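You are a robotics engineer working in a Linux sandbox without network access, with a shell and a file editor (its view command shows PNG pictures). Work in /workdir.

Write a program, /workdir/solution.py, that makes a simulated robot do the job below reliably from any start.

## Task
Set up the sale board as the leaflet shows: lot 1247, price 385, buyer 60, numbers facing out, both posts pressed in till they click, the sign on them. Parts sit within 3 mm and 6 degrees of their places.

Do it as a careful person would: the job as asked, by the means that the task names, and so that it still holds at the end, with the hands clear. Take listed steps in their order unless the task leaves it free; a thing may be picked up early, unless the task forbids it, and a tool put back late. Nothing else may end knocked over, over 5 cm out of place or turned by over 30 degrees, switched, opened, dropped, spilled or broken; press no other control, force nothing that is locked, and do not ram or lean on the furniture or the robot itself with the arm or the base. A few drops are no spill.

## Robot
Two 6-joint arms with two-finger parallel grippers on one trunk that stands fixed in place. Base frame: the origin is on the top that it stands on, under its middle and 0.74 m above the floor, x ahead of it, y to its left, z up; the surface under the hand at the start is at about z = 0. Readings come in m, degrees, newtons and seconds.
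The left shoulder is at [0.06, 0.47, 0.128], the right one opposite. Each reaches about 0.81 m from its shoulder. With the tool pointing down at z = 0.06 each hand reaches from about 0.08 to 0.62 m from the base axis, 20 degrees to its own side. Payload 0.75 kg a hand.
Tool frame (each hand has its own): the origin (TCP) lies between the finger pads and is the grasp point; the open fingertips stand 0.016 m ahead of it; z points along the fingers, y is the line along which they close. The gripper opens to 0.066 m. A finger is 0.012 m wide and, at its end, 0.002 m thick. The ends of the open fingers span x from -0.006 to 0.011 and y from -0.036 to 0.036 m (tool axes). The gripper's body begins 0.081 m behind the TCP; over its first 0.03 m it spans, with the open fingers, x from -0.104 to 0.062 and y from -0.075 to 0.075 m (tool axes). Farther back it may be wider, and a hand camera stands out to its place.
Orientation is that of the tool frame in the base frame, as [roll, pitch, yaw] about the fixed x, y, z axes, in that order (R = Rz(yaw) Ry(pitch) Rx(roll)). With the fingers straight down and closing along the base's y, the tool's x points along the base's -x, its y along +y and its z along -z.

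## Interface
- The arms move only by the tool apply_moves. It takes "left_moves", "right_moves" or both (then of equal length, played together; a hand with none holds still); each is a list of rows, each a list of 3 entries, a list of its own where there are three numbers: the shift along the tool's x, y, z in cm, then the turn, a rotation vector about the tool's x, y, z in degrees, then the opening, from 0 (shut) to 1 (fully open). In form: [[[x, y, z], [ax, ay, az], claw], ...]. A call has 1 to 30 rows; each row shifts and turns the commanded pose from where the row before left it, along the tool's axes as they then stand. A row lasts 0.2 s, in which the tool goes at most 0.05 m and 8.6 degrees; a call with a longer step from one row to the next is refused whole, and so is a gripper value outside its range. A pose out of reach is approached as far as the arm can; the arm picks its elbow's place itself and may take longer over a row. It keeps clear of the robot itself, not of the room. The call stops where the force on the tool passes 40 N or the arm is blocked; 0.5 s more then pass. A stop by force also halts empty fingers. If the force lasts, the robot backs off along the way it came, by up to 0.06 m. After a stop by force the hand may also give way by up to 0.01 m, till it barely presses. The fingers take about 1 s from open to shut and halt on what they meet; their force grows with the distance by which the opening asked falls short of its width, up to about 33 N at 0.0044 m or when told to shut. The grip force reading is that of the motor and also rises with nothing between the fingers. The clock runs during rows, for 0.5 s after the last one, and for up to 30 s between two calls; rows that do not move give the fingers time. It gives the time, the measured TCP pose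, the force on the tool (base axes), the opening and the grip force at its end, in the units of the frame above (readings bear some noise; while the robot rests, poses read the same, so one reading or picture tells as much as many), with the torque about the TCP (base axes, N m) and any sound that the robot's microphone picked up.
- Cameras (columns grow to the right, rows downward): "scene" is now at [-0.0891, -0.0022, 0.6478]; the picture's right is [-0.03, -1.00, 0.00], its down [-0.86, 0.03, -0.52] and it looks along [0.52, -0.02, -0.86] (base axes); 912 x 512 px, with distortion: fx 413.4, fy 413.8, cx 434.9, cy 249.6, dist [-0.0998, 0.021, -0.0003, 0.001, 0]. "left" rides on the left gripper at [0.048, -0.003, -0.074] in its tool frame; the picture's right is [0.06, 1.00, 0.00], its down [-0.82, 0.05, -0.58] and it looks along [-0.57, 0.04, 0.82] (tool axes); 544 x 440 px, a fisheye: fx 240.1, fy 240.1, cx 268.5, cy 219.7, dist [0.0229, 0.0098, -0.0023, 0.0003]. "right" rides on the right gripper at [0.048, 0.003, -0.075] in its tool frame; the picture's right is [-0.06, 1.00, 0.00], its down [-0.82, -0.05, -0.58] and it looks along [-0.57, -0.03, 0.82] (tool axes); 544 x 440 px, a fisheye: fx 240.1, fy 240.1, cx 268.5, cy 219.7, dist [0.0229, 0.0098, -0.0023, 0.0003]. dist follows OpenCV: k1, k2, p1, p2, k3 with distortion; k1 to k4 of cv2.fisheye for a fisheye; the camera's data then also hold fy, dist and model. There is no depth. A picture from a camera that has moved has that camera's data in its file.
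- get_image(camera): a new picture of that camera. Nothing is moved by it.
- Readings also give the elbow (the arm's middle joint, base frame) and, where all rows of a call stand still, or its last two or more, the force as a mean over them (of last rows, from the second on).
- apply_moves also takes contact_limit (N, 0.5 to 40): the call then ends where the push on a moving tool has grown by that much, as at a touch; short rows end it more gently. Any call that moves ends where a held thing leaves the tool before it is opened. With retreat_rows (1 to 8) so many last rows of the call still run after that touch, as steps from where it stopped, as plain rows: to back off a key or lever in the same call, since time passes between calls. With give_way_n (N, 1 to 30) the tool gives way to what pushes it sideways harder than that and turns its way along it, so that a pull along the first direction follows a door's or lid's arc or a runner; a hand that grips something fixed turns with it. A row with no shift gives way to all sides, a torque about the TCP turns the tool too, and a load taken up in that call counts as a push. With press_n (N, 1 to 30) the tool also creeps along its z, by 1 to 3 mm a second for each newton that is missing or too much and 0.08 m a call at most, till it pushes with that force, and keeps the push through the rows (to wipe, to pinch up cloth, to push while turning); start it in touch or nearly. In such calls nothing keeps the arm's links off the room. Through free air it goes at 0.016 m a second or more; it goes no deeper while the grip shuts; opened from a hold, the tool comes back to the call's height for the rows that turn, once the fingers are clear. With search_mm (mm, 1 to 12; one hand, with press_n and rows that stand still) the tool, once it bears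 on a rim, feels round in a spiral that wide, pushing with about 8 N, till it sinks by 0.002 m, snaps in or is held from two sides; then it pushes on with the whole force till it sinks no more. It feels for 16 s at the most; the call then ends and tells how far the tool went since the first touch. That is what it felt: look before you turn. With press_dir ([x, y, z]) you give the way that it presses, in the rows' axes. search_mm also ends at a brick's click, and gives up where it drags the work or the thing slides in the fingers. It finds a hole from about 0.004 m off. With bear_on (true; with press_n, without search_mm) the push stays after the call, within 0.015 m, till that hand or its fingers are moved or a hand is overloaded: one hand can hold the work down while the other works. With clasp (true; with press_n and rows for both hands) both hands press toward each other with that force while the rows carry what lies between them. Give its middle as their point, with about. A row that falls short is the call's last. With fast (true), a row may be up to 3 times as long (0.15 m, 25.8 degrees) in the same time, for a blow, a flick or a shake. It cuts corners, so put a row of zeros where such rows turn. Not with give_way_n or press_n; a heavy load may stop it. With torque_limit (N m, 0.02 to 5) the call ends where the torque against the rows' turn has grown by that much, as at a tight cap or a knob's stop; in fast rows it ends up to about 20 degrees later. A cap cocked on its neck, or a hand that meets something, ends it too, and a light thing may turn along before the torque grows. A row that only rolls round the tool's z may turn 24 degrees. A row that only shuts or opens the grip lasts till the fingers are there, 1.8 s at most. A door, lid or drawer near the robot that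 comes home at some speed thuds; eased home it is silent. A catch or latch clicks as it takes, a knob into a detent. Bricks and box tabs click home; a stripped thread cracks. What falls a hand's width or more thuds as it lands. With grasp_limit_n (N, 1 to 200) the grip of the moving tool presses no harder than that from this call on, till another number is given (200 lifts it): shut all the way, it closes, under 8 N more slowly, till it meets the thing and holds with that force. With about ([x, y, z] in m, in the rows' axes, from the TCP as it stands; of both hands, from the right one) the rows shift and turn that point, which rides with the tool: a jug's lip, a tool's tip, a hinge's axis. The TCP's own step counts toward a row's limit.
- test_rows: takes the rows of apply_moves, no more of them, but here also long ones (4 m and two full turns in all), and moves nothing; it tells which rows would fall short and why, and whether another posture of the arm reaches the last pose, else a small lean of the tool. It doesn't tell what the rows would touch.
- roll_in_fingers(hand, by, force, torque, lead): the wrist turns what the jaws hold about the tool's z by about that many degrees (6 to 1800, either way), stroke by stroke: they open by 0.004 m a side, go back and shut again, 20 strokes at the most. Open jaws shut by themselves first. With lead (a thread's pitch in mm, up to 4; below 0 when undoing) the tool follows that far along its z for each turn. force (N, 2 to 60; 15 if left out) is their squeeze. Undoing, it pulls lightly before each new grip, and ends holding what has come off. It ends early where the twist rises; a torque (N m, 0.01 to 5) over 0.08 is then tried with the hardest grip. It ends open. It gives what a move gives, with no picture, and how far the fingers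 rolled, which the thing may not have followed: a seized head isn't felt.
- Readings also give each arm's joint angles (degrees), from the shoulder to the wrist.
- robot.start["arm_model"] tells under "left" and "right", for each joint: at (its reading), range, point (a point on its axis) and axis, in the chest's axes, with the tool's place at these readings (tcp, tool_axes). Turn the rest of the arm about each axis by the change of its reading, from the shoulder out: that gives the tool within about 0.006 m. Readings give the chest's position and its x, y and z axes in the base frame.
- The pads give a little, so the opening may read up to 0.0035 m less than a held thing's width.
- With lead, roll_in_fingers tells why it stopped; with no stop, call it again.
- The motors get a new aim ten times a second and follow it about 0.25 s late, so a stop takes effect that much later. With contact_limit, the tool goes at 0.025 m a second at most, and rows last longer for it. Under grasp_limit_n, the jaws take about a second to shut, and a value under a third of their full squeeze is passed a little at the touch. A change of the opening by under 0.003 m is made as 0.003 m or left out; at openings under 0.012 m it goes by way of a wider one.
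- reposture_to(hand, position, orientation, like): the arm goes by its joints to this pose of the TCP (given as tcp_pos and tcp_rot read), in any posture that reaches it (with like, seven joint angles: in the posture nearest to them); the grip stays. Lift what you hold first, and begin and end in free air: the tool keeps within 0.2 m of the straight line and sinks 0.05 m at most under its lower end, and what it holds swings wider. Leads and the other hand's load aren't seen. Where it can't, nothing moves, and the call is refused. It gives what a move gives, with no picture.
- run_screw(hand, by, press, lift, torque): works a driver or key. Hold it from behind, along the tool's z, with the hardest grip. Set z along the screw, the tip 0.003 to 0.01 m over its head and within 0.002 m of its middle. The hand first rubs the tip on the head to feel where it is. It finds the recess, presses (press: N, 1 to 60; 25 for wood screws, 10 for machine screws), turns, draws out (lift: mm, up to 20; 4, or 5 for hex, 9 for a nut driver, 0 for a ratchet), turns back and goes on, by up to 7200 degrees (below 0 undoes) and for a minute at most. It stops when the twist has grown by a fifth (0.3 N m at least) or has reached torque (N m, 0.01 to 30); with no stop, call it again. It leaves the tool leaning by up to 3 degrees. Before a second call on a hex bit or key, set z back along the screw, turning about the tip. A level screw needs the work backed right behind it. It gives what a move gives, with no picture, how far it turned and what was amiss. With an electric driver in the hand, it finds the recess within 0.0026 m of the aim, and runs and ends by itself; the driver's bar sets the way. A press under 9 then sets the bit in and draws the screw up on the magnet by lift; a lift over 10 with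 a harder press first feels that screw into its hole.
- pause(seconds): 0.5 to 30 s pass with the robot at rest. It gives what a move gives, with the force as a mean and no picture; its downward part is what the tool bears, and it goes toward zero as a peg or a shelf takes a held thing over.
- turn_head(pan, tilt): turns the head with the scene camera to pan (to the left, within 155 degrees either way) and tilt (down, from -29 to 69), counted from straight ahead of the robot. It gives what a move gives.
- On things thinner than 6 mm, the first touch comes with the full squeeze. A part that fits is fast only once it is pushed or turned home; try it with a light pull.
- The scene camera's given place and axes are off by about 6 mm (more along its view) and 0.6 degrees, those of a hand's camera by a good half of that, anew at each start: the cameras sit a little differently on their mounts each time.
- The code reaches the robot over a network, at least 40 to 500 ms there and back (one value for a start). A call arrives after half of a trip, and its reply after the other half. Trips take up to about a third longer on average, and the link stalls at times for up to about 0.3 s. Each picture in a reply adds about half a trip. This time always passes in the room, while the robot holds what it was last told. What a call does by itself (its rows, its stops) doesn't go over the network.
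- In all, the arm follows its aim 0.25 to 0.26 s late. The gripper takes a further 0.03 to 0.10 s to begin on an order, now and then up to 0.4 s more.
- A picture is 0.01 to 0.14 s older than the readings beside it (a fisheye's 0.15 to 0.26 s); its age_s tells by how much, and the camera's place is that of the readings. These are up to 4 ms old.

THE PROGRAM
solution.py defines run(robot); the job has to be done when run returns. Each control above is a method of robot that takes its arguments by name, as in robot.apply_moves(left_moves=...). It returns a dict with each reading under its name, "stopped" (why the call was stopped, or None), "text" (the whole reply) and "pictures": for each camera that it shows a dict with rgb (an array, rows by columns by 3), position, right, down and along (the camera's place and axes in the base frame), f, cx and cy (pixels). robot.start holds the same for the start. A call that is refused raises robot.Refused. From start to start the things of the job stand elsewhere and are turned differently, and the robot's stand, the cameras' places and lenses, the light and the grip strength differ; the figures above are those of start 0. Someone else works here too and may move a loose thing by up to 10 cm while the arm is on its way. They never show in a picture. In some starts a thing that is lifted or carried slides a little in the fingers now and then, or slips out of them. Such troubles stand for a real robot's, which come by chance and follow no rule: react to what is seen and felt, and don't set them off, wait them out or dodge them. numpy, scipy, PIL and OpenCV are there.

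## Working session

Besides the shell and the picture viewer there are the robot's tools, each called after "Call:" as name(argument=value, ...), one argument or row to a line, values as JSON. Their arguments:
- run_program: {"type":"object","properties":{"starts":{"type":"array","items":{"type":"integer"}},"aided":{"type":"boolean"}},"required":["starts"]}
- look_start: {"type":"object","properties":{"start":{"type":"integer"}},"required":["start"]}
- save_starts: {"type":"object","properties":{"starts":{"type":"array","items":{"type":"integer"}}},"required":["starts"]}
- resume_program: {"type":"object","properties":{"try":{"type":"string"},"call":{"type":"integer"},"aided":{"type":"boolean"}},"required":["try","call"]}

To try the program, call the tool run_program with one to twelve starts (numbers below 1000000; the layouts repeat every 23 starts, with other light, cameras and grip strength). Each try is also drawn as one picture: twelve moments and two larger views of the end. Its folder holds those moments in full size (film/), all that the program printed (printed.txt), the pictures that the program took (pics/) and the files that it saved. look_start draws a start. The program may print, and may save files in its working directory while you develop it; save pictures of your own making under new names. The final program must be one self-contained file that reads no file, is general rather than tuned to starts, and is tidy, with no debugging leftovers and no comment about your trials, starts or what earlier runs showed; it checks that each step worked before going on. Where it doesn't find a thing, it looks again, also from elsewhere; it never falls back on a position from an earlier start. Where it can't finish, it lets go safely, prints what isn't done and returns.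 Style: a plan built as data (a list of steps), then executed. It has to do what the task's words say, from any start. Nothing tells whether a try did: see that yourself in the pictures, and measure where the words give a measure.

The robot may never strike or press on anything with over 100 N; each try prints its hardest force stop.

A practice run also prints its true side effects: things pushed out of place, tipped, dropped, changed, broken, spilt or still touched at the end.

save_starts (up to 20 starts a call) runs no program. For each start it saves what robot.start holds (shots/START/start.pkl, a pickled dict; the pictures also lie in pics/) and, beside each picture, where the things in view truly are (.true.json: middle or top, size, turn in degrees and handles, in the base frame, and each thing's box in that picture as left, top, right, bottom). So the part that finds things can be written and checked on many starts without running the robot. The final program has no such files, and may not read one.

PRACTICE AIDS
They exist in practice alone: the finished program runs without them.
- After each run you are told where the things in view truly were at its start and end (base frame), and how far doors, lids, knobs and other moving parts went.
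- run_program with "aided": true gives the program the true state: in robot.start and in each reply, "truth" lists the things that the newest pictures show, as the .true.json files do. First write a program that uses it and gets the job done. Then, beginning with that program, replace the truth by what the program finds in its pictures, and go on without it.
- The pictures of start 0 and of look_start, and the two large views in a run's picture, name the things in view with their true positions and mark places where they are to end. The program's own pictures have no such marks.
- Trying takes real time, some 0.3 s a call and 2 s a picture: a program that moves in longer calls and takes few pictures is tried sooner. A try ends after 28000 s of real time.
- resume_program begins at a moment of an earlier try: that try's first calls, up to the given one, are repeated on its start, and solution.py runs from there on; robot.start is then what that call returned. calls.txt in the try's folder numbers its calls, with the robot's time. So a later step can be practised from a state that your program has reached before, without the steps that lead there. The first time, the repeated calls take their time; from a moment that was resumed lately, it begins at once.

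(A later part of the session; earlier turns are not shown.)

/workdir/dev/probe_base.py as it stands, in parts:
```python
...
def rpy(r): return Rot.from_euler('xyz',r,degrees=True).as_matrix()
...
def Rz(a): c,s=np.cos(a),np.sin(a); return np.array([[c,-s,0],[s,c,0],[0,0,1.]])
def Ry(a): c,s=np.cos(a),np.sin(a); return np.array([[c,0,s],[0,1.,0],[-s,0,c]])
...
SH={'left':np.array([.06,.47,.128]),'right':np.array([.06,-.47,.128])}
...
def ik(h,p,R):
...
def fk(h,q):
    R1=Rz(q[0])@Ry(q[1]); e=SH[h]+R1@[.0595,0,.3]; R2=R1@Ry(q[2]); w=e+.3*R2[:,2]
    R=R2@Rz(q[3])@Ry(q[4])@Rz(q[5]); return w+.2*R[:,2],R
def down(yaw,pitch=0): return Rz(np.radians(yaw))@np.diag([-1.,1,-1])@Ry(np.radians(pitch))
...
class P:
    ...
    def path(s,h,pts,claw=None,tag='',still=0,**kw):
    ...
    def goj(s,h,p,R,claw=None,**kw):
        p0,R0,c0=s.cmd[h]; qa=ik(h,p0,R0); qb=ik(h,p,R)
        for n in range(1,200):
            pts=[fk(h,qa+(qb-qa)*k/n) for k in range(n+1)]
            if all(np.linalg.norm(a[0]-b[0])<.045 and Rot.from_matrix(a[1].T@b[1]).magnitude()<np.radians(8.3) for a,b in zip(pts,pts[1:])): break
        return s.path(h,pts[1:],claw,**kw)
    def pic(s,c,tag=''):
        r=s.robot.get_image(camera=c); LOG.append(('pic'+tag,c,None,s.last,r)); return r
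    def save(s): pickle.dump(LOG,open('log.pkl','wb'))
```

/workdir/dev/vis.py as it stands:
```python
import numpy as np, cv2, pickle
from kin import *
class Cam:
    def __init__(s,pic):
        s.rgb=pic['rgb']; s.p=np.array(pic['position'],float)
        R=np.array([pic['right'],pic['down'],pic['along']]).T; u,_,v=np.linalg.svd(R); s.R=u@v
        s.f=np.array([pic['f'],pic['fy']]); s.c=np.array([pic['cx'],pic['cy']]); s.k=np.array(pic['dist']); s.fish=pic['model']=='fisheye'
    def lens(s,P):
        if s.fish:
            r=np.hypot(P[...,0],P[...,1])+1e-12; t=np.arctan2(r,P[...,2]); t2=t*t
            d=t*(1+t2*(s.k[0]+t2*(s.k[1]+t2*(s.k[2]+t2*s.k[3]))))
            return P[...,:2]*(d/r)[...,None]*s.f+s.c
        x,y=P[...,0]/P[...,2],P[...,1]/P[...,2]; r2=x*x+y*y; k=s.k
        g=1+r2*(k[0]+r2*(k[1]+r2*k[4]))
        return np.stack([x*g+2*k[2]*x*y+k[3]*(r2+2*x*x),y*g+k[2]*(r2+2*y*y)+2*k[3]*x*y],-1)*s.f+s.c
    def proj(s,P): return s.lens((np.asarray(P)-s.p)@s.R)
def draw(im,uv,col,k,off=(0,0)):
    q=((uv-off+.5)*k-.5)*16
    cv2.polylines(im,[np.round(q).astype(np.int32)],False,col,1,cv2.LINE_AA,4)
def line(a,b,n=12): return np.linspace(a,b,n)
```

View /workdir/dev/v.png

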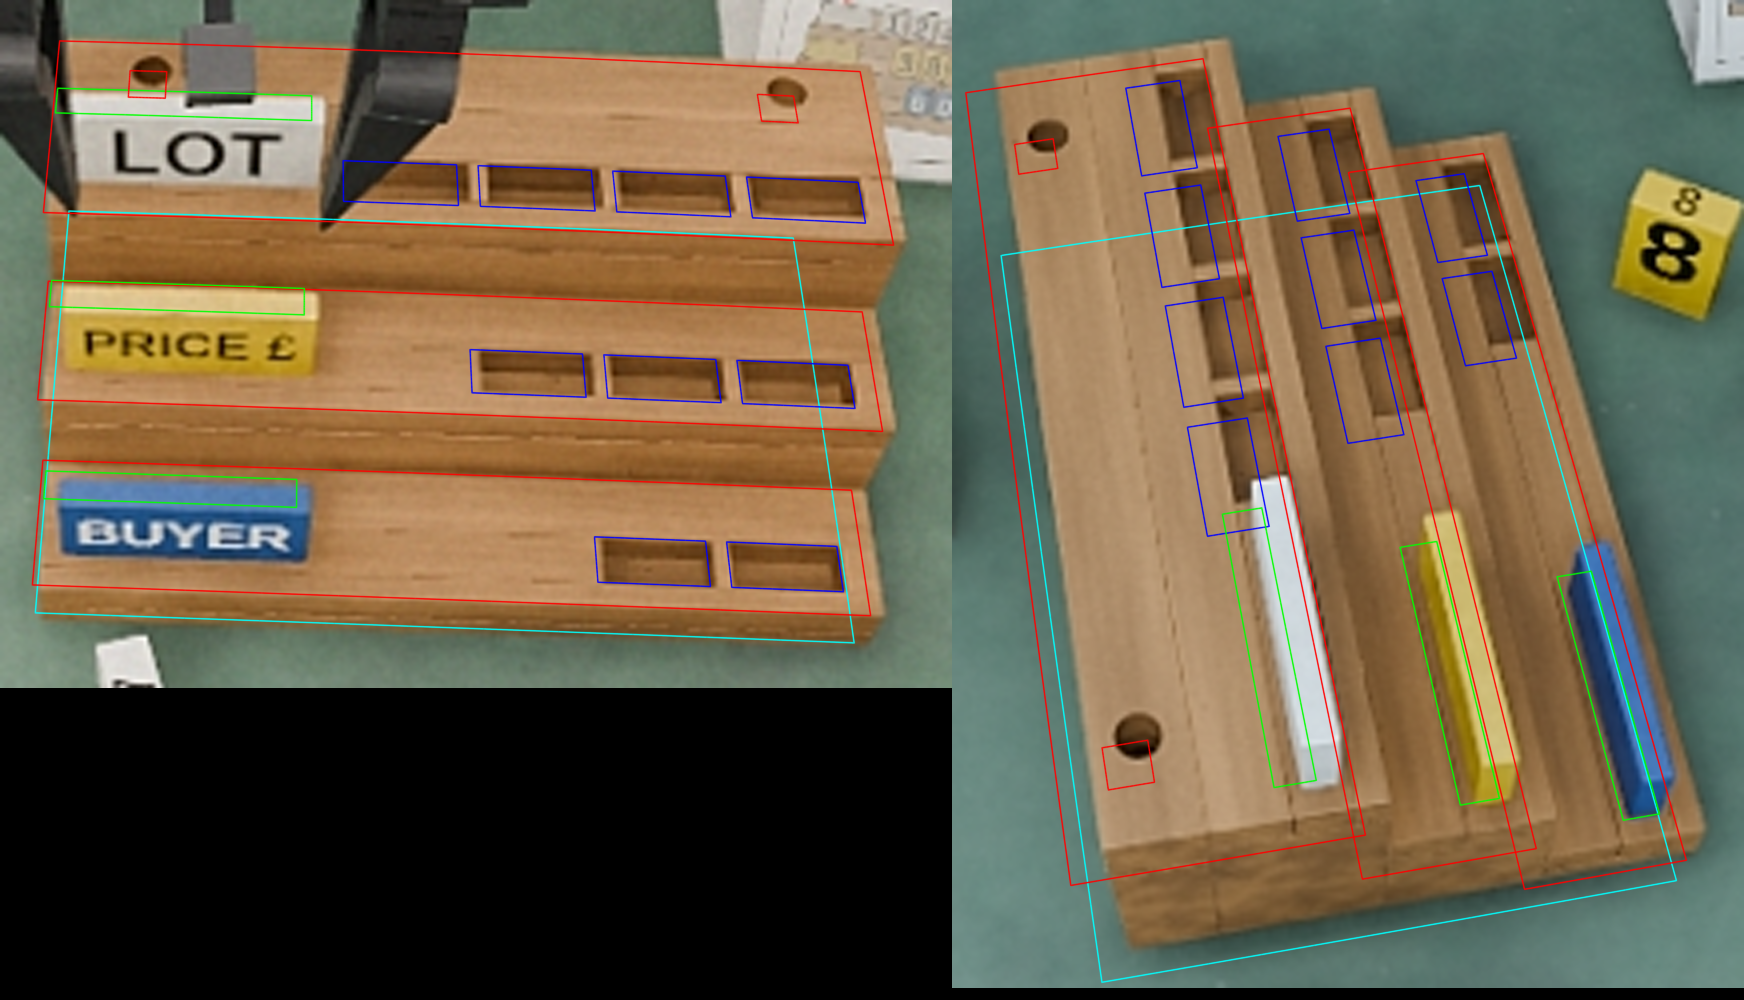

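```bash
cd /workdir/dev; cat > fitlib.py <<'E'
import numpy as np, cv2, pickle
from scipy.spatial import ConvexHull
from scipy.spatial.transform import Rotation
from vis import *
PAINT=dict(mat=(108,140,118),wood=(190,145,100),white=(225,225,225),yellow=(230,195,70),blue=(60,110,180),red=(140,55,60),brass=(170,120,30),pine=(215,180,135),robot=(45,45,45))
def pose(p=(0,0,0),R=np.eye(3)):
    T=np.eye(4); T[:3,:3]=R; T[:3,3]=p; return T
def inv(T): return pose(-T[:3,:3].T@T[:3,3],T[:3,:3].T)
def app(T,P): return np.asarray(P)@T[:3,:3].T+T[:3,3]
def twist(d): return pose(d[:3],Rotation.from_rotvec(d[3:6]).as_matrix())
def untwist(T): return np.r_[T[:3,3],Rotation.from_matrix(T[:3,:3]).as_rotvec()]
def unit(v): return v/(np.linalg.norm(v,axis=-1,keepdims=True)+1e-12)
def box(x0,x1,y0,y1,z0,z1): return np.array([[x,y,z] for x in(x0,x1) for y in(y0,y1) for z in(z0,z1)])
def ring(x,y,z,r,n=16):
    a=np.arange(n)*2*np.pi/n; return np.c_[x+r*np.cos(a),y+r*np.sin(a),np.full(n,z)]
class Shape:
    def __init__(s,solids,rims=()):
        s.V=np.vstack([v for v,_ in solids]+list(rims)); s.solids=[]; E=[]; base=0
        for v,paint in solids:
            h=ConvexHull(v); eq=np.round(h.equations,7)+0.
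            planes=np.unique(eq,axis=0); s.solids.append((planes,paint))
            for f,tri in enumerate(h.simplices):
                for k,g in enumerate(h.neighbors[f]):
                    if g>f and eq[f,:3]@eq[g,:3]<.9999:
                        i,j=np.delete(tri,k); E.append([base+i,base+j,*eq[f,:3],*eq[g,:3],0])
            base+=len(v)
        for v in rims:
            for k in range(len(v)): E.append([base+k,base+(k+1)%len(v),0,0,1,0,0,1,1])
            base+=len(v)
        E=np.array(E); s.I=E[:,0].astype(int); s.J=E[:,1].astype(int); s.N1=E[:,2:5]; s.N2=E[:,5:8]; s.rim=E[:,8]>0
def cast(o,D,bodies):
    n=len(D); depth=np.full(n,np.inf); col=np.tile(np.array(PAINT['mat'],float),(n,1)); who=np.full(n,-1); pid=np.zeros(n,int)
    for b,(sh,T) in enumerate(bodies):
        ol=app(inv(T),o); Dl=D@T[:3,:3]
        for planes,paint in sh.solids:
            den=Dl@planes[:,:3].T; t=-(planes[:,:3]@ol+planes[:,3])/np.where(np.abs(den)<1e-9,1e-9,den)
            tin=np.where(den<0,t,-np.inf); f=tin.argmax(1); t0=tin.max(1); t1=np.where(den>=0,t,np.inf).min(1)
            m=(t0<t1)&(t0>0)&(t0<depth)
            up=(planes[f[m],:3]@T[2,:3])
            depth[m]=t0[m]; who[m]=b; col[m]=np.outer(.62+.38*np.clip(up,-.5,1),PAINT[paint]); pid[m]=list(PAINT).index(paint)
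    return depth,who,col,pid
def samples(cam,bodies,step=4.,side=2.):
    sh,T=bodies[0]; o=app(inv(T),cam.p); A,B=sh.V[sh.I],sh.V[sh.J]; v=o-A
    f1,f2=(sh.N1*v).sum(1)>0,(sh.N2*v).sum(1)>0
    use=(f1^f2)|(f1&f2&(sh.rim|((sh.N1*sh.N2).sum(1)<.8)))
    px=np.linalg.norm(np.cross(unit(v),unit(o-B)),axis=1)*cam.f[0]
    cnt=np.where(use,np.maximum(np.round(px/step),1),0).astype(int)
    e=np.repeat(np.arange(len(A)),cnt); t=(np.arange(len(e))-np.repeat(np.cumsum(cnt)-cnt,cnt)+.5)/cnt[e]
    X=A[e]+(B-A)[e]*t[:,None]; W=app(T,X); ray=W-cam.p; dist=np.linalg.norm(ray,axis=1); ray/=dist[:,None]
    tan=unit((B-A)[e]@T[:3,:3].T); n3=unit(np.cross(ray,tan))
    uv=cam.proj(W); tu=unit(cam.proj(W+tan*1e-4)-uv); nu=np.c_[-tu[:,1],tu[:,0]]
    nu*=np.sign(((cam.proj(W+n3*1e-4)-uv)*nu).sum(1))[:,None]
    D=np.vstack([ray,unit(ray+n3*side/cam.f[0]),unit(ray-n3*side/cam.f[0])])
    depth,who,col,pid=[a.reshape(3,len(e),*a.shape[1:]) for a in cast(cam.p,D,bodies)]
    hidden=(depth[0]<dist-.0015)|(((who[1:]>0)&(depth[1:]<dist)).any(0))
    a,b=col[1].copy(),col[2].copy(); rim=sh.rim[e]
    inward=(np.cross(T[:3,2],tan)*n3).sum(1)>0
    hidden|=rim&(depth[1:]<dist-.012).any(0)
    a[rim]=np.outer(np.where(inward[rim],.6,1),PAINT['wood']); b[rim]=np.outer(np.where(inward[rim],1,.6),PAINT['wood'])
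    g=unit(unit(a)+unit(b)); d=a-b; lum=(d*g).sum(1)[:,None]*g; chroma=(unit(a)-unit(b))*150
    w=unit(lum*.4+chroma*1.5)
    h,wd=cam.rgb.shape[:2]
    keep=~hidden&(np.linalg.norm(d,axis=1)>25)&(uv>4).all(1)&(uv<[wd-5,h-5]).all(1)&((ray@cam.R[:,2])>(.45 if cam.fish else .2))
    return dict(e=e[keep],t=t[keep],X=X[keep],uv=uv[keep],n=nu[keep],w=w[keep],rim=rim[keep])
def measure(cam,S,reach):
    if not hasattr(cam,'soft'): cam.soft=cv2.GaussianBlur(cam.rgb.astype(np.float32),(0,0),.7)
    d=np.arange(-reach-1,reach+1.01,.5); n=S['n']; tu=np.c_[-n[:,1],n[:,0]]
    P=0
    for a in(-1.3,0,1.3):
        q=((S['uv']+a*tu)[:,None]+d[None,:,None]*n[:,None]).astype(np.float32)
        P=P+cv2.remap(cam.soft,q[...,0],q[...,1],cv2.INTER_LINEAR,borderMode=cv2.BORDER_REPLICATE)/3
    G=P[:,2:]-P[:,:-2]; g=(G*S['w'][:,None]).sum(2); d=d[1:-1]
    peak=(g[:,1:-1]>=g[:,:-2])&(g[:,1:-1]>g[:,2:])
    sc=np.where(peak,np.minimum(g[:,1:-1],25)*np.exp(-.5*(d[1:-1]/(reach*.8))**2),0)
    k=sc.argmax(1)+1; r=np.arange(len(k)); y0,y1,y2=g[r,k-1],g[r,k],g[r,k+1]
    off=d[k]+.25*np.clip((y0-y2)/np.minimum(y0-2*y1+y2,-1e-6),-1,1)
    wt=np.clip((y1-2)/10,0,1)*(sc.max(1)>0)
    return S['uv']+off[:,None]*n,wt
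def refine(cam,bodies,sig,reaches=(8,5,3,2,2),scale=None):
    """pose of bodies[0] free, prior sig about start"""
    sh,T0=bodies[0]; d=np.zeros(6); sig=np.array(sig)
    for reach in reaches:
        S=samples(cam,[(sh,T0@twist(d))]+bodies[1:]); 
        if len(S['X'])<10: return T0,0,None
        q,wt=measure(cam,S,reach)
        res=lambda d:((cam.proj(app(T0@twist(d),S['X']))-q)*S['n']).sum(1)
        r=res(d); J=np.stack([(res(d+1e-5*x)-r)/1e-5 for x in np.eye(6)],1); dd=np.zeros(6); c=max(.6,reach*.3)
        for it in range(6):
            W=wt/(1+((r+J@dd)/c)**2)**2
            H=(J.T*W)@J+np.diag(1/sig**2); dd=-np.linalg.solve(H,(J.T*W)@r+d/sig**2)
        d=d+dd
    r=res(d); S.update(q=q,wt=wt,r=r)
    return T0@twist(d),np.mean((wt>.15)&(np.abs(r)<1)),S
def grads(cam,s):
    im=cv2.GaussianBlur(cam.rgb.astype(np.float32),(0,0),s)
    return np.dstack([cv2.Sobel(im,-1,1,0),cv2.Sobel(im,-1,0,1)])*(s/8)
def score(G,S,uv):
    h,w=G.shape[:2]; i=np.clip(np.round(uv[...,1]).astype(int),0,h-1); j=np.clip(np.round(uv[...,0]).astype(int),0,w-1)
    k=np.c_[S['w']*S['n'][:,:1],S['w']*S['n'][:,1:]].astype(np.float32)
    return np.tanh((G[i,j]*k).sum(-1)/12).mean(-1)
G0=dict(y1=-.044,y2=.012,h0=.02,h1=.058,h2=.096,px=.125,pitch=.05,pw=.021,pd=.01,py0=-.08,py1=-.024,py2=.032,lx0=-.149,lx1=-.057,ly0=-.085,ly1=-.029,ly2=.027,lt=.011,lh=.036,hx=.12,hy=.083,hr=.0075,W=.155,D=.1)
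def board_parts(g):
    Y=[-g['D'],g['y1'],g['y2'],g['D']]; sol=[];rims=[]
    for r,paint in enumerate(('blue','yellow','white')):
        H=g[f'h{r}']; y=g[f'py{r}']
        sol+=[(box(-g['W'],g['W'],Y[r],Y[r+1],0,H),'wood'),(box(g['lx0'],g['lx1'],g[f'ly{r}'],g[f'ly{r}']+g['lt'],H,H+g['lh']),paint)]
        for j in range(r+2):
            x=g['px']-g['pitch']*j; a,b=g['pw'],g['pd']
            rims.append(np.array([[x-a,y-b,H],[x+a,y-b,H],[x+a,y+b,H],[x-a,y+b,H]]))
    rims+=[ring(s*g['hx'],g['hy'],g['h2'],g['hr'],12) for s in(-1,1)]
    return sol,rims
def show(cam,S,k=2):
    im=cv2.resize(cam.rgb[:,:,::-1],None,fx=k,fy=k,interpolation=cv2.INTER_CUBIC)
    if S is not None:
        for uv,n,r,w in zip(S['uv'],S['n'],S.get('r',0*S['t']),S.get('wt',0*S['t']+1)):
            cv2.circle(im,tuple(np.round(((uv+.5)*k-.5)*16).astype(int)),14,(0,255,0) if abs(r)<1 and w>.15 else (0,0,255),-1,cv2.LINE_AA,4)
    return im
E
cat > t2.py <<'E'
from fitlib import *
import time,sys
BO=Shape(*board_parts(G0)); OUT=[]
for run in ('005_start2','005_start1'):
    L=pickle.load(open(f'../runs/{run}/log.pkl','rb'))
    for k,(tag,h,_,last,r) in enumerate(L):
        if tag!='pic' or h=='scene': continue
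        b=[t for t in r['truth'] if t['name']=='stepped board']
        if not b or (run[-1]=='1' and k==19): continue
        b=b[0]; T=pose(b['centre'][:2]+[0],Rz(np.radians(b['yaw'])))
        cam=Cam(r['pictures'][h]); t0=time.time(); R0=cam.R.copy()
        S=samples(cam,[(BO,T)],step=8); G=grads(cam,2.5)
        Pc=(app(T,S['X'])-cam.p)@cam.R
        a=np.radians(np.arange(-8,8.1,.8)); rots=Rotation.from_rotvec([(x,y,z) for x in a for y in a for z in np.radians([-6,-4,-2,0,2,4,6])]).as_matrix()
        sc=score(G,S,cam.lens(Pc@rots)); cam.R=cam.R@rots[sc.argmax()]
        T1,qual,S=refine(cam,[(BO,T)],[.02,.02,.02,.1,.1,.1])
        Tc=T@inv(T1)@pose(cam.p,cam.R)
        e=np.r_[(Tc[:3,3]-cam.p)*1000,Rotation.from_matrix(Tc[:3,:3]@R0.T).as_rotvec(degrees=True)]
        print(run,k,h,'%.2f %.2f'%(sc.max(),qual),np.round(e,1),last[h+'_joint angles'],'%.2f'%(time.time()-t0))
        OUT.append(dict(run=run,k=k,h=h,pic=r['pictures'][h],last=last,T=T,Tc=Tc,qual=qual))
        if k in(45,57) and run[-1]=='2': cv2.imwrite(f'v{k}.png',show(cam,S,1.7))
pickle.dump(OUT,open('views.pkl','wb'))
cv2.imwrite('v.png',np.hstack([cv2.imread('v45.png'),cv2.imread('v57.png')]))
E
python3 t2.py | awk 'NR%3==0'
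```

```text
005_start2 9 right 0.94 0.84 [-3.7  9.7  3.   3.2 -2.4 -0.3] [71.9, 38.8, 0.0, 21.8, -0.6, 119.3, -114.9] 0.07
005_start2 15 right 0.77 0.72 [-7.   8.1  1.9  2.6 -1.6  1.2] [76.4, 32.0, 0.0, 50.9, -19.8, 104.5, -72.0] 0.12
005_start2 21 right 0.86 0.80 [-2.1  1.7  0.9  2.5 -2.  -0.2] [63.7, 12.6, 0.0, 69.4, 0.0, 98.0, -58.3] 0.11
005_start2 27 right 0.68 0.62 [-3.7  3.2  1.2  1.7 -2.   0.2] [56.9, 23.9, 0.0, 55.7, -0.2, 100.5, -34.5] 0.12
005_start2 33 right 0.77 0.78 [-5.7  5.3 -1.5  2.2 -2.7  0.2] [50.8, 16.6, 0.0, 57.6, 0.3, 106.0, -5.3] 0.10
005_start2 39 right 0.78 0.74 [-10.    3.   -1.3   2.1  -2.    0. ] [60.8, 21.5, 0.0, 54.8, 0.1, 103.8, 15.4] 0.11
005_start2 45 right 0.55 0.63 [-14.1   5.2   1.2   2.2  -1.8   0. ] [58.9, 39.8, 0.0, 39.1, 0.1, 101.3, 74.3] 0.14
005_start2 51 right 0.48 0.60 [-12.1   8.    2.9   2.7  -1.7  -0.3] [66.6, 36.6, 0.0, 38.4, 8.6, 102.1, 111.8] 0.16
005_start2 57 right 0.52 0.70 [-10.1   7.    5.2   3.7  -1.3   0.1] [62.2, 39.9, 0.0, 36.8, 0.4, 103.4, 139.5] 0.15
005_start2 65 left 0.88 0.78 [ 3.  -0.9  1.2 -1.4  0.6  2.4] [38.6, 0.0, 0.0, 93.4, 14.1, 67.5, 143.6] 0.16
005_start2 71 left 0.66 0.65 [ 1.8 -3.8 -0.4 -1.4  0.3  2.8] [58.6, 15.9, 0.0, 74.8, 0.3, 89.1, 118.6] 0.15
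005_start2 77 left 0.72 0.71 [ 1.  -8.  -0.3 -1.1 -0.2  2.3] [52.0, 7.2, 0.0, 77.4, 0.0, 95.5, 80.6] 0.13
005_start2 83 left 0.85 0.84 [-4.5 -9.   0.2 -1.5  0.7  2.2] [67.7, -12.8, 0.0, 92.5, -8.5, 85.3, 29.7] 0.14
005_start2 89 left 0.75 0.75 [-6.8 -6.1 -2.1 -1.1 -0.7  2.1] [52.9, -6.9, 0.0, 88.8, -0.2, 97.4, 4.4] 0.14
005_start2 95 left 0.71 0.78 [-5.5 -6.9  2.3 -1.3 -0.   2.9] [44.6, -32.3, 0.0, 123.4, 7.9, 68.5, -22.8] 0.13
005_start2 101 left 0.93 0.82 [-4.5 -4.1 -1.6 -1.2 -0.2  2.4] [66.4, 8.1, 0.0, 74.4, -0.3, 97.8, -42.6] 0.15
005_start2 107 left 0.81 0.78 [-4.9 -2.5  3.1 -0.4 -0.   2.5] [15.4, 3.4, 0.0, 84.3, 25.2, 78.9, -62.0] 0.12
005_start2 113 left 0.88 0.75 [-1.1  2.8 -2.6 -1.4  0.4  2.6] [65.8, 32.3, 0.0, 48.7, -0.3, 98.7, -128.7] 0.10
005_start1 5 right 0.94 0.87 [-2.9 -5.9 -4.7  0.7 -1.6 -1.7] [69.8, 12.3, 0.0, 62.4, -0.4, 105.6, -160.8] 0.11
005_start1 11 right 0.63 0.76 [-9.3  0.1 -4.5  0.2 -1.6 -1.3] [62.4, 24.1, 0.0, 62.9, -0.4, 93.4, -108.7] 0.14
005_start1 17 right 0.81 0.82 [-6.2  6.2 -6.2 -0.1 -1.2 -1.5] [45.0, 8.9, 0.0, 72.9, 3.6, 96.2, -62.3] 0.11
005_start1 25 right 0.68 0.69 [-6.9  7.6 -5.7  0.3 -1.2 -2.1] [64.1, 15.8, 0.0, 66.5, -0.2, 97.7, -43.5] 0.15
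005_start1 31 right 0.84 0.73 [-3.4 10.1 -6.8  0.3 -1.2 -2.4] [62.3, 43.1, 0.0, 23.4, 0.0, 113.9, -3.1] 0.17
005_start1 37 right 0.71 0.65 [ 0.8  8.8 -8.9 -0.1 -1.4 -2.5] [61.6, 41.0, 0.0, 32.0, 10.9, 119.7, 41.1] 0.14
005_start1 43 right 0.59 0.73 [  1.7   4.2 -11.   -1.   -1.1  -2.3] [37.1, 27.1, 0.0, 57.9, 19.1, 107.6, 61.4] 0.20
005_start1 49 right 0.68 0.67 [ 5.3  5.3 -6.6  0.7 -0.8 -2.4] [67.4, 33.4, 0.0, 35.8, 1.5, 112.4, 83.6] 0.16
005_start1 55 right 0.80 0.85 [ -0.7  -1.9 -11.2  -0.7  -0.4  -2.1] [21.7, 6.6, 0.0, 85.3, 31.4, 78.2, 109.2] 0.11
005_start1 63 left 0.82 0.80 [ 3.7 -4.6 -4.   2.1  0.1  1.3] [50.4, 25.5, 0.0, 49.3, 8.4, 77.2, 163.2] 0.13
005_start1 69 left 0.71 0.73 [ 3.9 -2.6 -3.8  2.2 -1.5  1.6] [66.9, 5.6, 0.0, 70.7, 0.0, 103.7, 109.6] 0.15
005_start1 75 left 0.71 0.67 [-0.6 -0.4 -3.2  2.2 -1.3  1.5] [61.0, 29.2, 0.0, 54.2, -4.3, 92.4, 40.5] 0.24
005_start1 81 left 0.68 0.58 [-1.  -1.5 -0.3  2.6 -1.1  1.7] [49.7, 41.0, 0.0, 36.4, 0.3, 104.7, 8.4] 0.15
005_start1 87 left 0.96 0.85 [-0.4  2.3 -4.9  1.9 -0.3  1.3] [58.2, 14.4, 0.0, 65.8, 2.3, 67.8, -4.2] 0.12
005_start1 93 left 0.76 0.65 [ 0.7  2.4 -0.3  2.4 -1.8  1.6] [60.9, 35.3, 0.0, 46.4, -1.2, 100.2, -34.4] 0.21
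005_start1 99 left 0.72 0.65 [ 3.5  1.9  0.7  2.6 -1.5  1.5] [58.3, 13.6, 0.0, 71.6, 0.1, 95.4, -45.6] 0.17
005_start1 105 left 0.93 0.83 [ 6.2  2.5  2.3  1.  -2.2  1.4] [76.5, 1.3, 0.0, 82.9, -20.1, 97.6, -86.7] 0.12
005_start1 111 left 0.80 0.71 [ 7.6  1.3 -1.   2.8 -0.3  1.4] [41.4, 23.6, 0.0, 57.2, 8.4, 104.3, -113.8] 0.12
005_start1 117 left 0.85 0.86 [ 7.1 -1.8 -0.9  3.1 -0.5  1.6] [40.9, 35.8, 0.0, 40.6, 8.6, 108.3, -141.8] 0.14
```

View /workdir/dev/v.png

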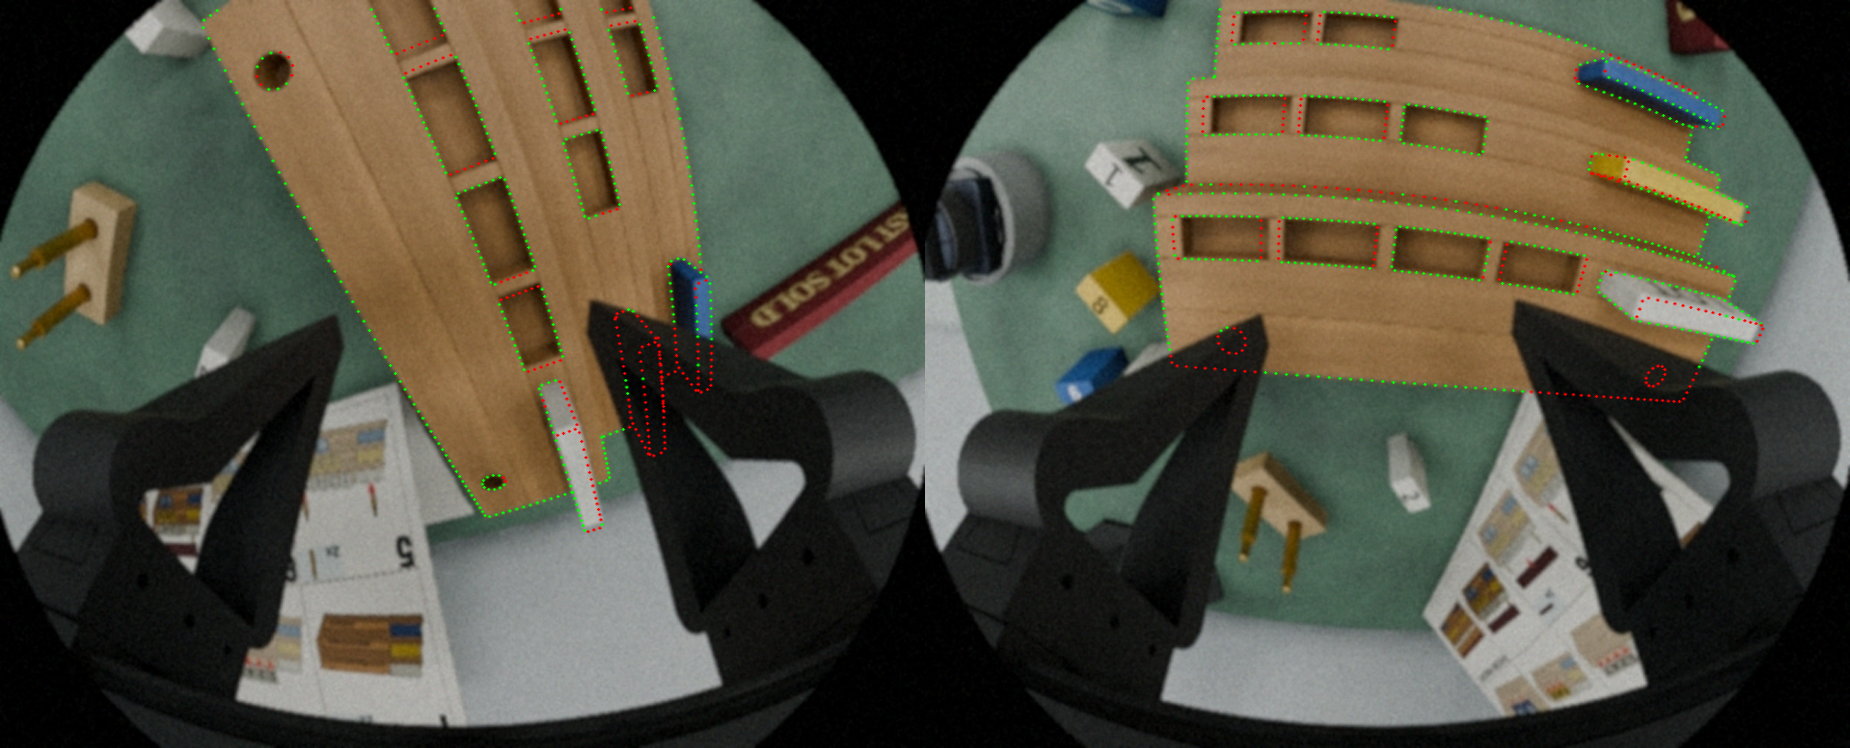

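```bash
cd /workdir/dev; cat > t3.py <<'E'
from fitlib import *
V=pickle.load(open('views.pkl','rb'))
g=dict(G0); g.update(px=.122,pitch=.048,lh=.034)
keys=[k for k in g if k not in('W',)]
def verts(g):
    s,r=board_parts(g); return np.vstack([v for v,_ in s]+r)
for it,reach in enumerate((5,4,3,2,2)):
    BO=Shape(*board_parts(g)); dV=[(verts({**g,k:g[k]+1e-4})-BO.V)/1e-4 for k in keys]
    H=np.eye(len(keys))*1e3; b=np.zeros(len(keys)); rr=[]
    for v in V:
        cam=Cam(v['pic']); Tb=inv(v['T'])@v['Tc']; cam.p=Tb[:3,3]; cam.R=Tb[:3,:3]
        T1,qual,S=refine(cam,[(BO,np.eye(4))],[.02,.02,.02,.1,.1,.1],reaches=(reach,reach))
        v['Tc']=v['T']@inv(T1)@Tb; v['qual']=qual
        f=lambda X,T=T1:((cam.proj(app(T,X))-S['q'])*S['n']).sum(1)
        r=f(S['X']); Jp=np.stack([(f(S['X'],T1@twist(1e-5*x))-r)/1e-5 for x in np.eye(6)],1)
        I,J,t=BO.I[S['e']],BO.J[S['e']],S['t'][:,None]
        Jg=np.stack([(f(S['X']+1e-5*(d[I]*(1-t)+d[J]*t))-r)/1e-5 for d in dV],1)
        W=S['wt']/(1+(r/max(.6,reach*.4))**2)**2
        A=(Jp.T*W)@Jp; B=(Jp.T*W)@Jg; K=np.linalg.solve(A,B)
        H+=(Jg.T*W)@Jg-B.T@K; b+=(Jg.T*W)@r-K.T@((Jp.T*W)@r); rr.append(r[S['wt']>.5])
    d=-np.linalg.solve(H,b)
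    for k,x in zip(keys,d): g[k]+=x
    print(np.median(np.abs(np.concatenate(rr))),np.mean([v['qual'] for v in V]))
print({k:round(float(x)*1000,2) for k,x in g.items()})
pickle.dump(V,open('views2.pkl','wb'))
E
time python3 t3.py
```

```text
0.26671343927353197 0.8158827313689551
0.15267132233004105 0.8491372374342523
0.1467011543710553 0.8504121510817277
0.14102413308851808 0.8502756449954111
0.1397970765224547 0.8501627811496842
{'y1': -44.26, 'y2': 11.72, 'h0': 21.03, 'h1': 59.18, 'h2': 97.39, 'px': 120.89, 'pitch': 48.01, 'pw': 20.67, 'pd': 9.74, 'py0': -80.02, 'py1': -24.08, 'py2': 31.82, 'lx0': -146.93, 'lx1': -57.46, 'ly0': -85.89, 'ly1': -29.93, 'ly2': 26.03, 'lt': 11.92, 'lh': 33.48, 'hx': 119.96, 'hy': 83.92, 'hr': 7.22, 'W': 155.0, 'D': 100.11}
real	0m11.058s
user	0m10.039s
sys	0m0.975s
```

```bash
cd /workdir/dev
cat > t4.py <<'E'
from fitlib import *
from scipy.optimize import least_squares
np.set_printoptions(precision=2,suppress=True,linewidth=200)
V=pickle.load(open('views2.pkl','rb'))
g=dict(G0); g.update(h0=.022,h1=.06,h2=.098,px=.121,pitch=.048,pw=.0207,pd=.00975,lx0=-.147,ly0=-.086,ly1=-.03,ly2=.026,lt=.012,lh=.034,hy=.084,hr=.0073)
BO=Shape(*board_parts(g))
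for v in V:
    cam=Cam(v['pic']); Tb=inv(v['T'])@v['Tc']; cam.p=Tb[:3,3]; cam.R=Tb[:3,:3]
    T1,qual,S=refine(cam,[(BO,np.eye(4))],[.02,.02,.02,.1,.1,.1],reaches=(3,2,2)); v['Tc']=v['T']@inv(T1)@Tb
pickle.dump(V,open('views3.pkl','wb'))
def torques(h,q):
    R0=Rz(q[0]);R1=R0@Ry(q[1]); s=SH[h]; e=s+R1@[.0595,0,.3]; R2=R1@Ry(q[2]); w=e+.3*R2[:,2]; R3=R2@Rz(q[3]); R=R3@Ry(q[4])
    ms=[(.8,(s+e)/2+.2*(e-s)),(.8,(e+w)/2),(.9,w+.09*R[:,2])]
    out=[]
    for c,a,k in((s,R0[:,1],0),(e,R0[:,1],1),(w,R2[:,2],2),(w,R3[:,1],2)):
        out.append(sum(np.cross(p-c,[0,0,-9.8*m])@a for m,p in ms[k:]))
    return np.array([0,*out,0])
for run in('005_start2','005_start1'):
  for h in('right','left'):
    vs=[v for v in V if v['run']==run and v['h']==h]
    for v in vs:
        c=Cam(v['pic']); l=v['last']; Tt=pose(l[h+'_tcp_pos'],rpy(l[h+'_tcp_rot'])); v['M']=inv(Tt)@pose(c.p,c.R)
    M=twist(np.median([untwist(v['M']) for v in vs],0))
    for v in vs:
        c=Cam(v['pic']); Tt=pose(c.p,c.R)@inv(M); v['q']=ik(h,Tt[:3,3],Tt[:3,:3]); v['tau']=torques(h,v['q'])
    for mode in range(3):
        def res(x):
            out=[]
            for v in vs:
                q=v['q']+x[:6]+(mode>0)*x[15:21]*v['tau']+(mode>1)*x[21:27]*np.tanh(v['tau']/.1)
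                T=pose(*fk(h,q))@M@twist(x[6:12]); Tc=pose([x[12],x[13],0],Rz(x[14]))@v['Tc']
                D=pose([0,0,.12]); d=untwist(inv(T@D)@Tc@D); out.append(d/np.r_[[.001]*3,[.004]*3])
            return np.r_[np.ravel(out),x[:6]/.05,x[6:9]/.004,x[9:12]/.01,x[12:15]/[.0005,.0005,.005],x[15:21]/.02,x[21:]/.01]
        s=least_squares(res,np.zeros(27),loss='soft_l1'); r=res(s.x)[:6*len(vs)].reshape(-1,6)*np.r_[[1]*3,[.229]*3]
        print(run,h,mode,'rms',r.std(0),'off',np.degrees(s.x[:6]),'mount',s.x[6:9]*1000,np.degrees(s.x[9:12]),'k',np.degrees(s.x[16:20]),np.degrees(s.x[22:26]))
  print(untwist(M))
E
time python3 t4.py
```

```text
005_start2 right 0 rms [1.6  1.71 1.35 0.4  0.26 0.28] off [ 1.59  0.39 -0.38 -0.79 -3.2   0.06] mount [-1.26 -0.53 -6.37] [ 0.38 -0.04 -0.  ] k [0. 0. 0. 0.] [0. 0. 0. 0.]
005_start2 right 1 rms [1.62 1.72 1.34 0.3  0.26 0.26] off [ 1.56  0.4  -1.04 -0.78 -2.91  0.06] mount [-1.19 -1.48 -4.8 ] [ 0.45 -0.05 -0.01] k [-0.01  0.09  1.22  1.17] [0. 0. 0. 0.]
005_start2 right 2 rms [1.61 1.73 1.35 0.3  0.26 0.26] off [ 1.56  0.35 -0.96 -0.77 -2.92  0.07] mount [-1.19 -1.51 -4.79] [ 0.45 -0.05 -0.01] k [-0.01  0.08  0.58  1.01] [ 0.01 -0.04  0.17  0.04]
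005_start2 left 0 rms [1.49 1.65 1.47 0.29 0.17 0.18] off [-0.33  0.57 -1.48 -0.61 -0.06 -2.27] mount [-1.82 -1.35  2.17] [0.06 0.17 0.06] k [0. 0. 0. 0.] [0. 0. 0. 0.]
005_start2 left 1 rms [1.49 1.64 1.44 0.22 0.17 0.18] off [-0.3   0.35  0.85 -0.64 -0.08 -2.43] mount [-1.81 -1.64  2.65] [0.06 0.19 0.07] k [ 0.   -0.56  1.46  0.88] [0. 0. 0. 0.]
005_start2 left 2 rms [1.46 1.67 1.45 0.22 0.17 0.18] off [-0.29  0.33  1.02 -0.64 -0.08 -2.44] mount [-1.78 -1.67  2.69] [0.06 0.19 0.07] k [ 0.   -0.62  0.98  0.17] [0.01 0.04 0.15 0.2 ]
[ 0.05 -0.   -0.07 -0.49 -0.46  1.46]
005_start1 right 0 rms [0.79 0.87 0.53 0.2  0.22 0.22] off [ 0.65  0.03 -0.02 -1.13 -1.02  2.01] mount [2.73 2.68 6.24] [0.23 0.07 0.08] k [0. 0. 0. 0.] [0. 0. 0. 0.]
005_start1 right 1 rms [0.8  0.84 0.51 0.17 0.23 0.2 ] off [ 0.62  0.2   0.18 -1.08 -0.91  1.97] mount [2.81 2.25 6.81] [0.23 0.05 0.07] k [-0.03 -0.09  0.63  0.35] [0. 0. 0. 0.]
005_start1 right 2 rms [0.76 0.84 0.51 0.16 0.23 0.2 ] off [ 0.62  0.17  0.31 -1.08 -0.89  1.98] mount [2.78 2.18 6.88] [0.24 0.04 0.06] k [-0.03 -0.12  0.82 -0.47] [ 0.01  0.01 -0.05  0.2 ]
005_start1 left 0 rms [0.43 0.47 0.44 0.12 0.13 0.11] off [-0.27  0.32  0.11  2.47  0.95 -2.13] mount [-0.09 -0.6  -4.64] [0.07 0.15 0.02] k [0. 0. 0. 0.] [0. 0. 0. 0.]
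005_start1 left 1 rms [0.42 0.43 0.45 0.11 0.12 0.11] off [-0.26  0.29 -0.78  2.45  1.06 -2.14] mount [-0.1  -0.94 -4.14] [0.07 0.15 0.02] k [0.   0.21 0.4  0.05] [0. 0. 0. 0.]
005_start1 left 2 rms [0.41 0.44 0.46 0.11 0.12 0.11] off [-0.26  0.29 -0.76  2.46  1.08 -2.14] mount [-0.11 -0.95 -4.11] [0.07 0.15 0.02] k [ 0.    0.21  0.46 -0.35] [ 0.01 -0.03 -0.02  0.14]
[ 0.05 -0.   -0.07 -0.49 -0.46  1.46]
real	0m16.730s
user	0m16.502s
sys	0m0.353s
```

```bash
cd /workdir/dev
cat > t5.py <<'E'
from fitlib import *
import importlib.util,re
src=open('t4.py').read(); exec(src[src.index('def torques'):src.index("for run in(")])
np.set_printoptions(precision=2,suppress=True,linewidth=200)
for run,hh,stop in(('005_start2','right',999),('005_start2','left',999),('005_start1','left',100),('005_start1','right',38)):
    L=pickle.load(open(f'../runs/{run}/log.pkl','rb')); prev=None; D=[];E=[];Tq=[]
    for k,(tag,h,p,R,r) in enumerate(L[:stop]):
        if p is None or h!=hh: continue
        qc=ik(h,p,R); qm=ik(h,r[h+'_tcp_pos'],rpy(r[h+'_tcp_rot']))
        if any('short' in str(v) for kk,v in r.items() if 'reach' in kk): print('short',k); break
        if prev is not None and tag=='view': D.append(np.degrees(qc-prev));E.append(np.degrees(qm-qc));Tq.append(torques(h,qc))
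        prev=qm
    D,E,Tq=map(np.array,(D,E,Tq)); print(run,hh,len(D))
    for j in range(6):
        A=np.c_[np.clip(D[:,j]/1,-1,1),np.ones(len(D)),Tq[:,j]]; x=np.linalg.lstsq(A,E[:,j],rcond=None)[0]
        print(j,x,'res',(E[:,j]-A@x).std().round(3),'raw',E[:,j].std().round(3))
L=pickle.load(open(f'../runs/004_start0/log.pkl','rb'))
for k,(tag,h,p,R,r) in enumerate(L):
    if p is None: continue
    qc=ik(h,p,R); qm=ik(h,r[h+'_tcp_pos'],rpy(r[h+'_tcp_rot'])); print(tag,np.degrees(qc),np.degrees(qm-qc))
E
python3 t5.py
```

```text
005_start2 right 28
0 [ 0.01 -0.03  0.  ] res 0.168 raw 0.168
1 [-0.81 -2.01  0.38] res 0.526 raw 0.886
2 [ -0.47 -14.91   3.76] res 0.933 raw 1.125
3 [-0.23 -0.08  0.18] res 0.155 raw 0.245
4 [0.08 0.45 1.08] res 0.57 raw 0.58
5 [-0.28  0.25  0.  ] res 0.193 raw 0.219
005_start2 left 28
0 [ 0.11 -0.02  0.  ] res 0.202 raw 0.23
1 [-0.69 -1.04  0.13] res 0.255 raw 0.62
2 [-0.37  1.14 -0.12] res 0.508 raw 0.633
3 [-0.06  0.08 -1.2 ] res 0.178 raw 0.205
4 [-0.25 -0.33 -0.67] res 0.326 raw 0.392
5 [-0.31  0.06  0.  ] res 0.269 raw 0.293
005_start1 left 19
0 [0.08 0.02 0.  ] res 0.147 raw 0.167
1 [-0.81 -1.13  0.15] res 0.331 raw 0.77
2 [-0.51  2.38 -0.53] res 0.47 raw 0.693
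3 [-0.07 -0.03  0.59] res 0.19 raw 0.21
4 [-0.33 -0.19  0.26] res 0.335 raw 0.476
5 [-0.2  -0.04  0.  ] res 0.17 raw 0.192
005_start1 right 17
0 [0.09 0.03 0.  ] res 0.202 raw 0.219
1 [-0.85 -2.9   0.5 ] res 0.504 raw 0.845
2 [ -0.47 -22.64   5.87] res 1.077 raw 1.284
3 [-0.21 -0.12 -1.32] res 0.212 raw 0.258
4 [-0.04  0.22 -0.4 ] res 0.734 raw 0.735
5 [-0.28 -0.01  0.  ] res 0.181 raw 0.23
leaflet [ 29.58 -32.05 136.02 -32.99  39.87  48.35] [-0.18  0.31 -0.41  0.51  0.52  0.01]
leaflet2 [ 33.03  -6.97 112.39 -30.49  43.68  49.54] [-0.15 -0.08  0.06 -0.18  0.16  0.24]
leaflet3 [  2.19 -16.41 121.75  -2.47  34.7    3.71] [ 0.58  0.63 -0.15 -0.83  0.26  1.06]
up [16.7  -8.73 97.5   0.   91.23 16.7 ] [-0.04 -1.03  1.07 -0.36 -0.56 -0.15]
board [ 49.4   21.68  57.72   0.   100.6   49.4 ] [ 0.58 -0.73  1.6  -0.43 -0.84  0.21]
x+1 [ 49.3   21.84  57.46   0.   100.69  49.3 ] [ 0.56 -0.45  1.03 -0.51 -0.61  0.28]
x+1 [ 49.21  22.01  57.2    0.   100.79  49.21] [ 0.55 -0.43  0.98 -0.51 -0.59  0.27]
x+1 [ 49.12  22.18  56.94   0.   100.88  49.12] [ 0.45 -0.44  0.94 -0.51 -0.53  0.26]
x+1 [ 49.02  22.34  56.67   0.   100.98  49.02] [ 0.44 -0.31  0.48 -0.51 -0.21  0.15]
x-1 [ 49.12  22.18  56.94   0.   100.88  49.12] [ 0.33 -0.14  0.22 -0.51 -0.11  0.14]
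x-1 [ 49.21  22.01  57.2    0.   100.79  49.21] [ 0.24  0.03 -0.04 -0.51 -0.02  0.05]
x-1 [ 49.3   21.84  57.46   0.   100.69  49.3 ] [ 0.14  0.3  -0.37 -0.5   0.18 -0.05]
x-1 [ 49.4   21.68  57.72   0.   100.6   49.4 ] [ 0.06  0.43 -0.52 -0.5   0.19 -0.13]
x-1 [ 49.49  21.51  57.98   0.   100.51  49.49] [ 0.05  0.58 -0.58 -0.49  0.25 -0.14]
x-1 [ 49.59  21.35  58.24   0.   100.42  49.59] [ 0.19  0.69 -0.61 -0.55  0.25 -0.01]
y+1 [ 49.67  21.54  57.94   0.   100.52  49.67] [ 0.12  0.48 -0.28 -0.55  0.13 -0.08]
y+1 [ 49.75  21.73  57.63   0.   100.63  49.75] [ 0.1   0.28  0.03 -0.55  0.02 -0.1 ]
y+1 [ 49.83  21.93  57.33   0.   100.74  49.83] [-0.03  0.13  0.01 -0.5  -0.03 -0.22]
y+1 [ 49.91  22.12  57.02   0.   100.85  49.91] [-0.06 -0.05  0.28 -0.5  -0.11 -0.25]
y+1 [ 49.99  22.32  56.71   0.   100.97  49.99] [ 0.04 -0.23  0.46 -0.5  -0.12 -0.15]
z+1 [ 49.99  22.37  56.44   0.   101.19  49.99] [ 0.05 -0.25  0.67 -0.5  -0.31 -0.15]
z+1 [ 49.99  22.42  56.16   0.   101.42  49.99] [ 0.15 -0.29  0.79 -0.5  -0.38 -0.04]
z+1 [ 49.99  22.48  55.88   0.   101.64  49.99] [ 0.17 -0.27  0.66 -0.57 -0.34  0.06]
z+1 [ 49.99  22.53  55.6    0.   101.87  49.99] [ 0.18 -0.3   0.79 -0.5  -0.37  0.08]
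z+1 [ 49.99  22.59  55.32   0.   102.09  49.99] [ 0.19 -0.23  0.43 -0.51 -0.22  0.08]
```

```bash
cd /workdir; cat dev/probe_base.py > solution.py; cat >> solution.py <<'E'
def run(robot):
    np.set_printoptions(precision=2,suppress=True,linewidth=200)
    s=P(robot); h='right'
    s.goj('left',np.array([.25,.45,.3]),down(0),tag='park')
    p=np.array([.3,-.08,.2]); R=down(20)
    s.goj(h,p,R,tag='start')
    def rep(tag,r):
        p0,R0,_=s.cmd[h]; qc=ik(h,p0,R0); qm=ik(h,r[h+'_tcp_pos'],rpy(r[h+'_tcp_rot']))
        print('##',tag,np.degrees(qm-qc),(np.array(r[h+'_tcp_pos'])-p0)*1000,r[h+'_wrist_force'])
    rep('0',s.last)
    for k in range(3): rep('pause',robot.pause(seconds=1))
    r=robot.reposture_to(hand=h,position=list(p),orientation=list(Rot.from_matrix(R).as_euler('xyz',degrees=True))); rep('repost',r); print(r['text'])
    rep('pause',robot.pause(seconds=1))
    q=ik(h,p,R)
    for j in range(6):
        for d in [.4]*5+[-.4]*7+[.4]*2:
            q=q.copy(); q[j]+=np.radians(d)
            rep(f'j{j} {d}',s.path(h,[fk(h,q)],tag='j'))
        rep('pause',robot.pause(seconds=1.5))
    s.goj(h,np.array([.25,-.2,.3]),down(60),tag='up')
    for c in (1,.8,.6,.4,.27,.15,0):
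        s.path(h,[],claw=c,still=3,tag='claw'); s.pic(h,'claw')
        s.path('left',[],claw=c,still=3,tag='claw'); s.pic('left','claw')
    s.path('left',[],claw=1,still=1)
    s.goj(h,np.array([.30,-.06,.25]),down(0),claw=.4,tag='show')
    for yaw in (0,45,90,135,-90):
        s.goj(h,np.array([.30,-.06,.25]),down(yaw),tag='show',still=2)
        if yaw==0: s.goj('left',np.array([.30,.14,.27]),down(-90,-60),tag='look',still=2)
        s.pic('left','show'); s.pic('scene','show')
    s.save()
E
```

```text
(no output)
```

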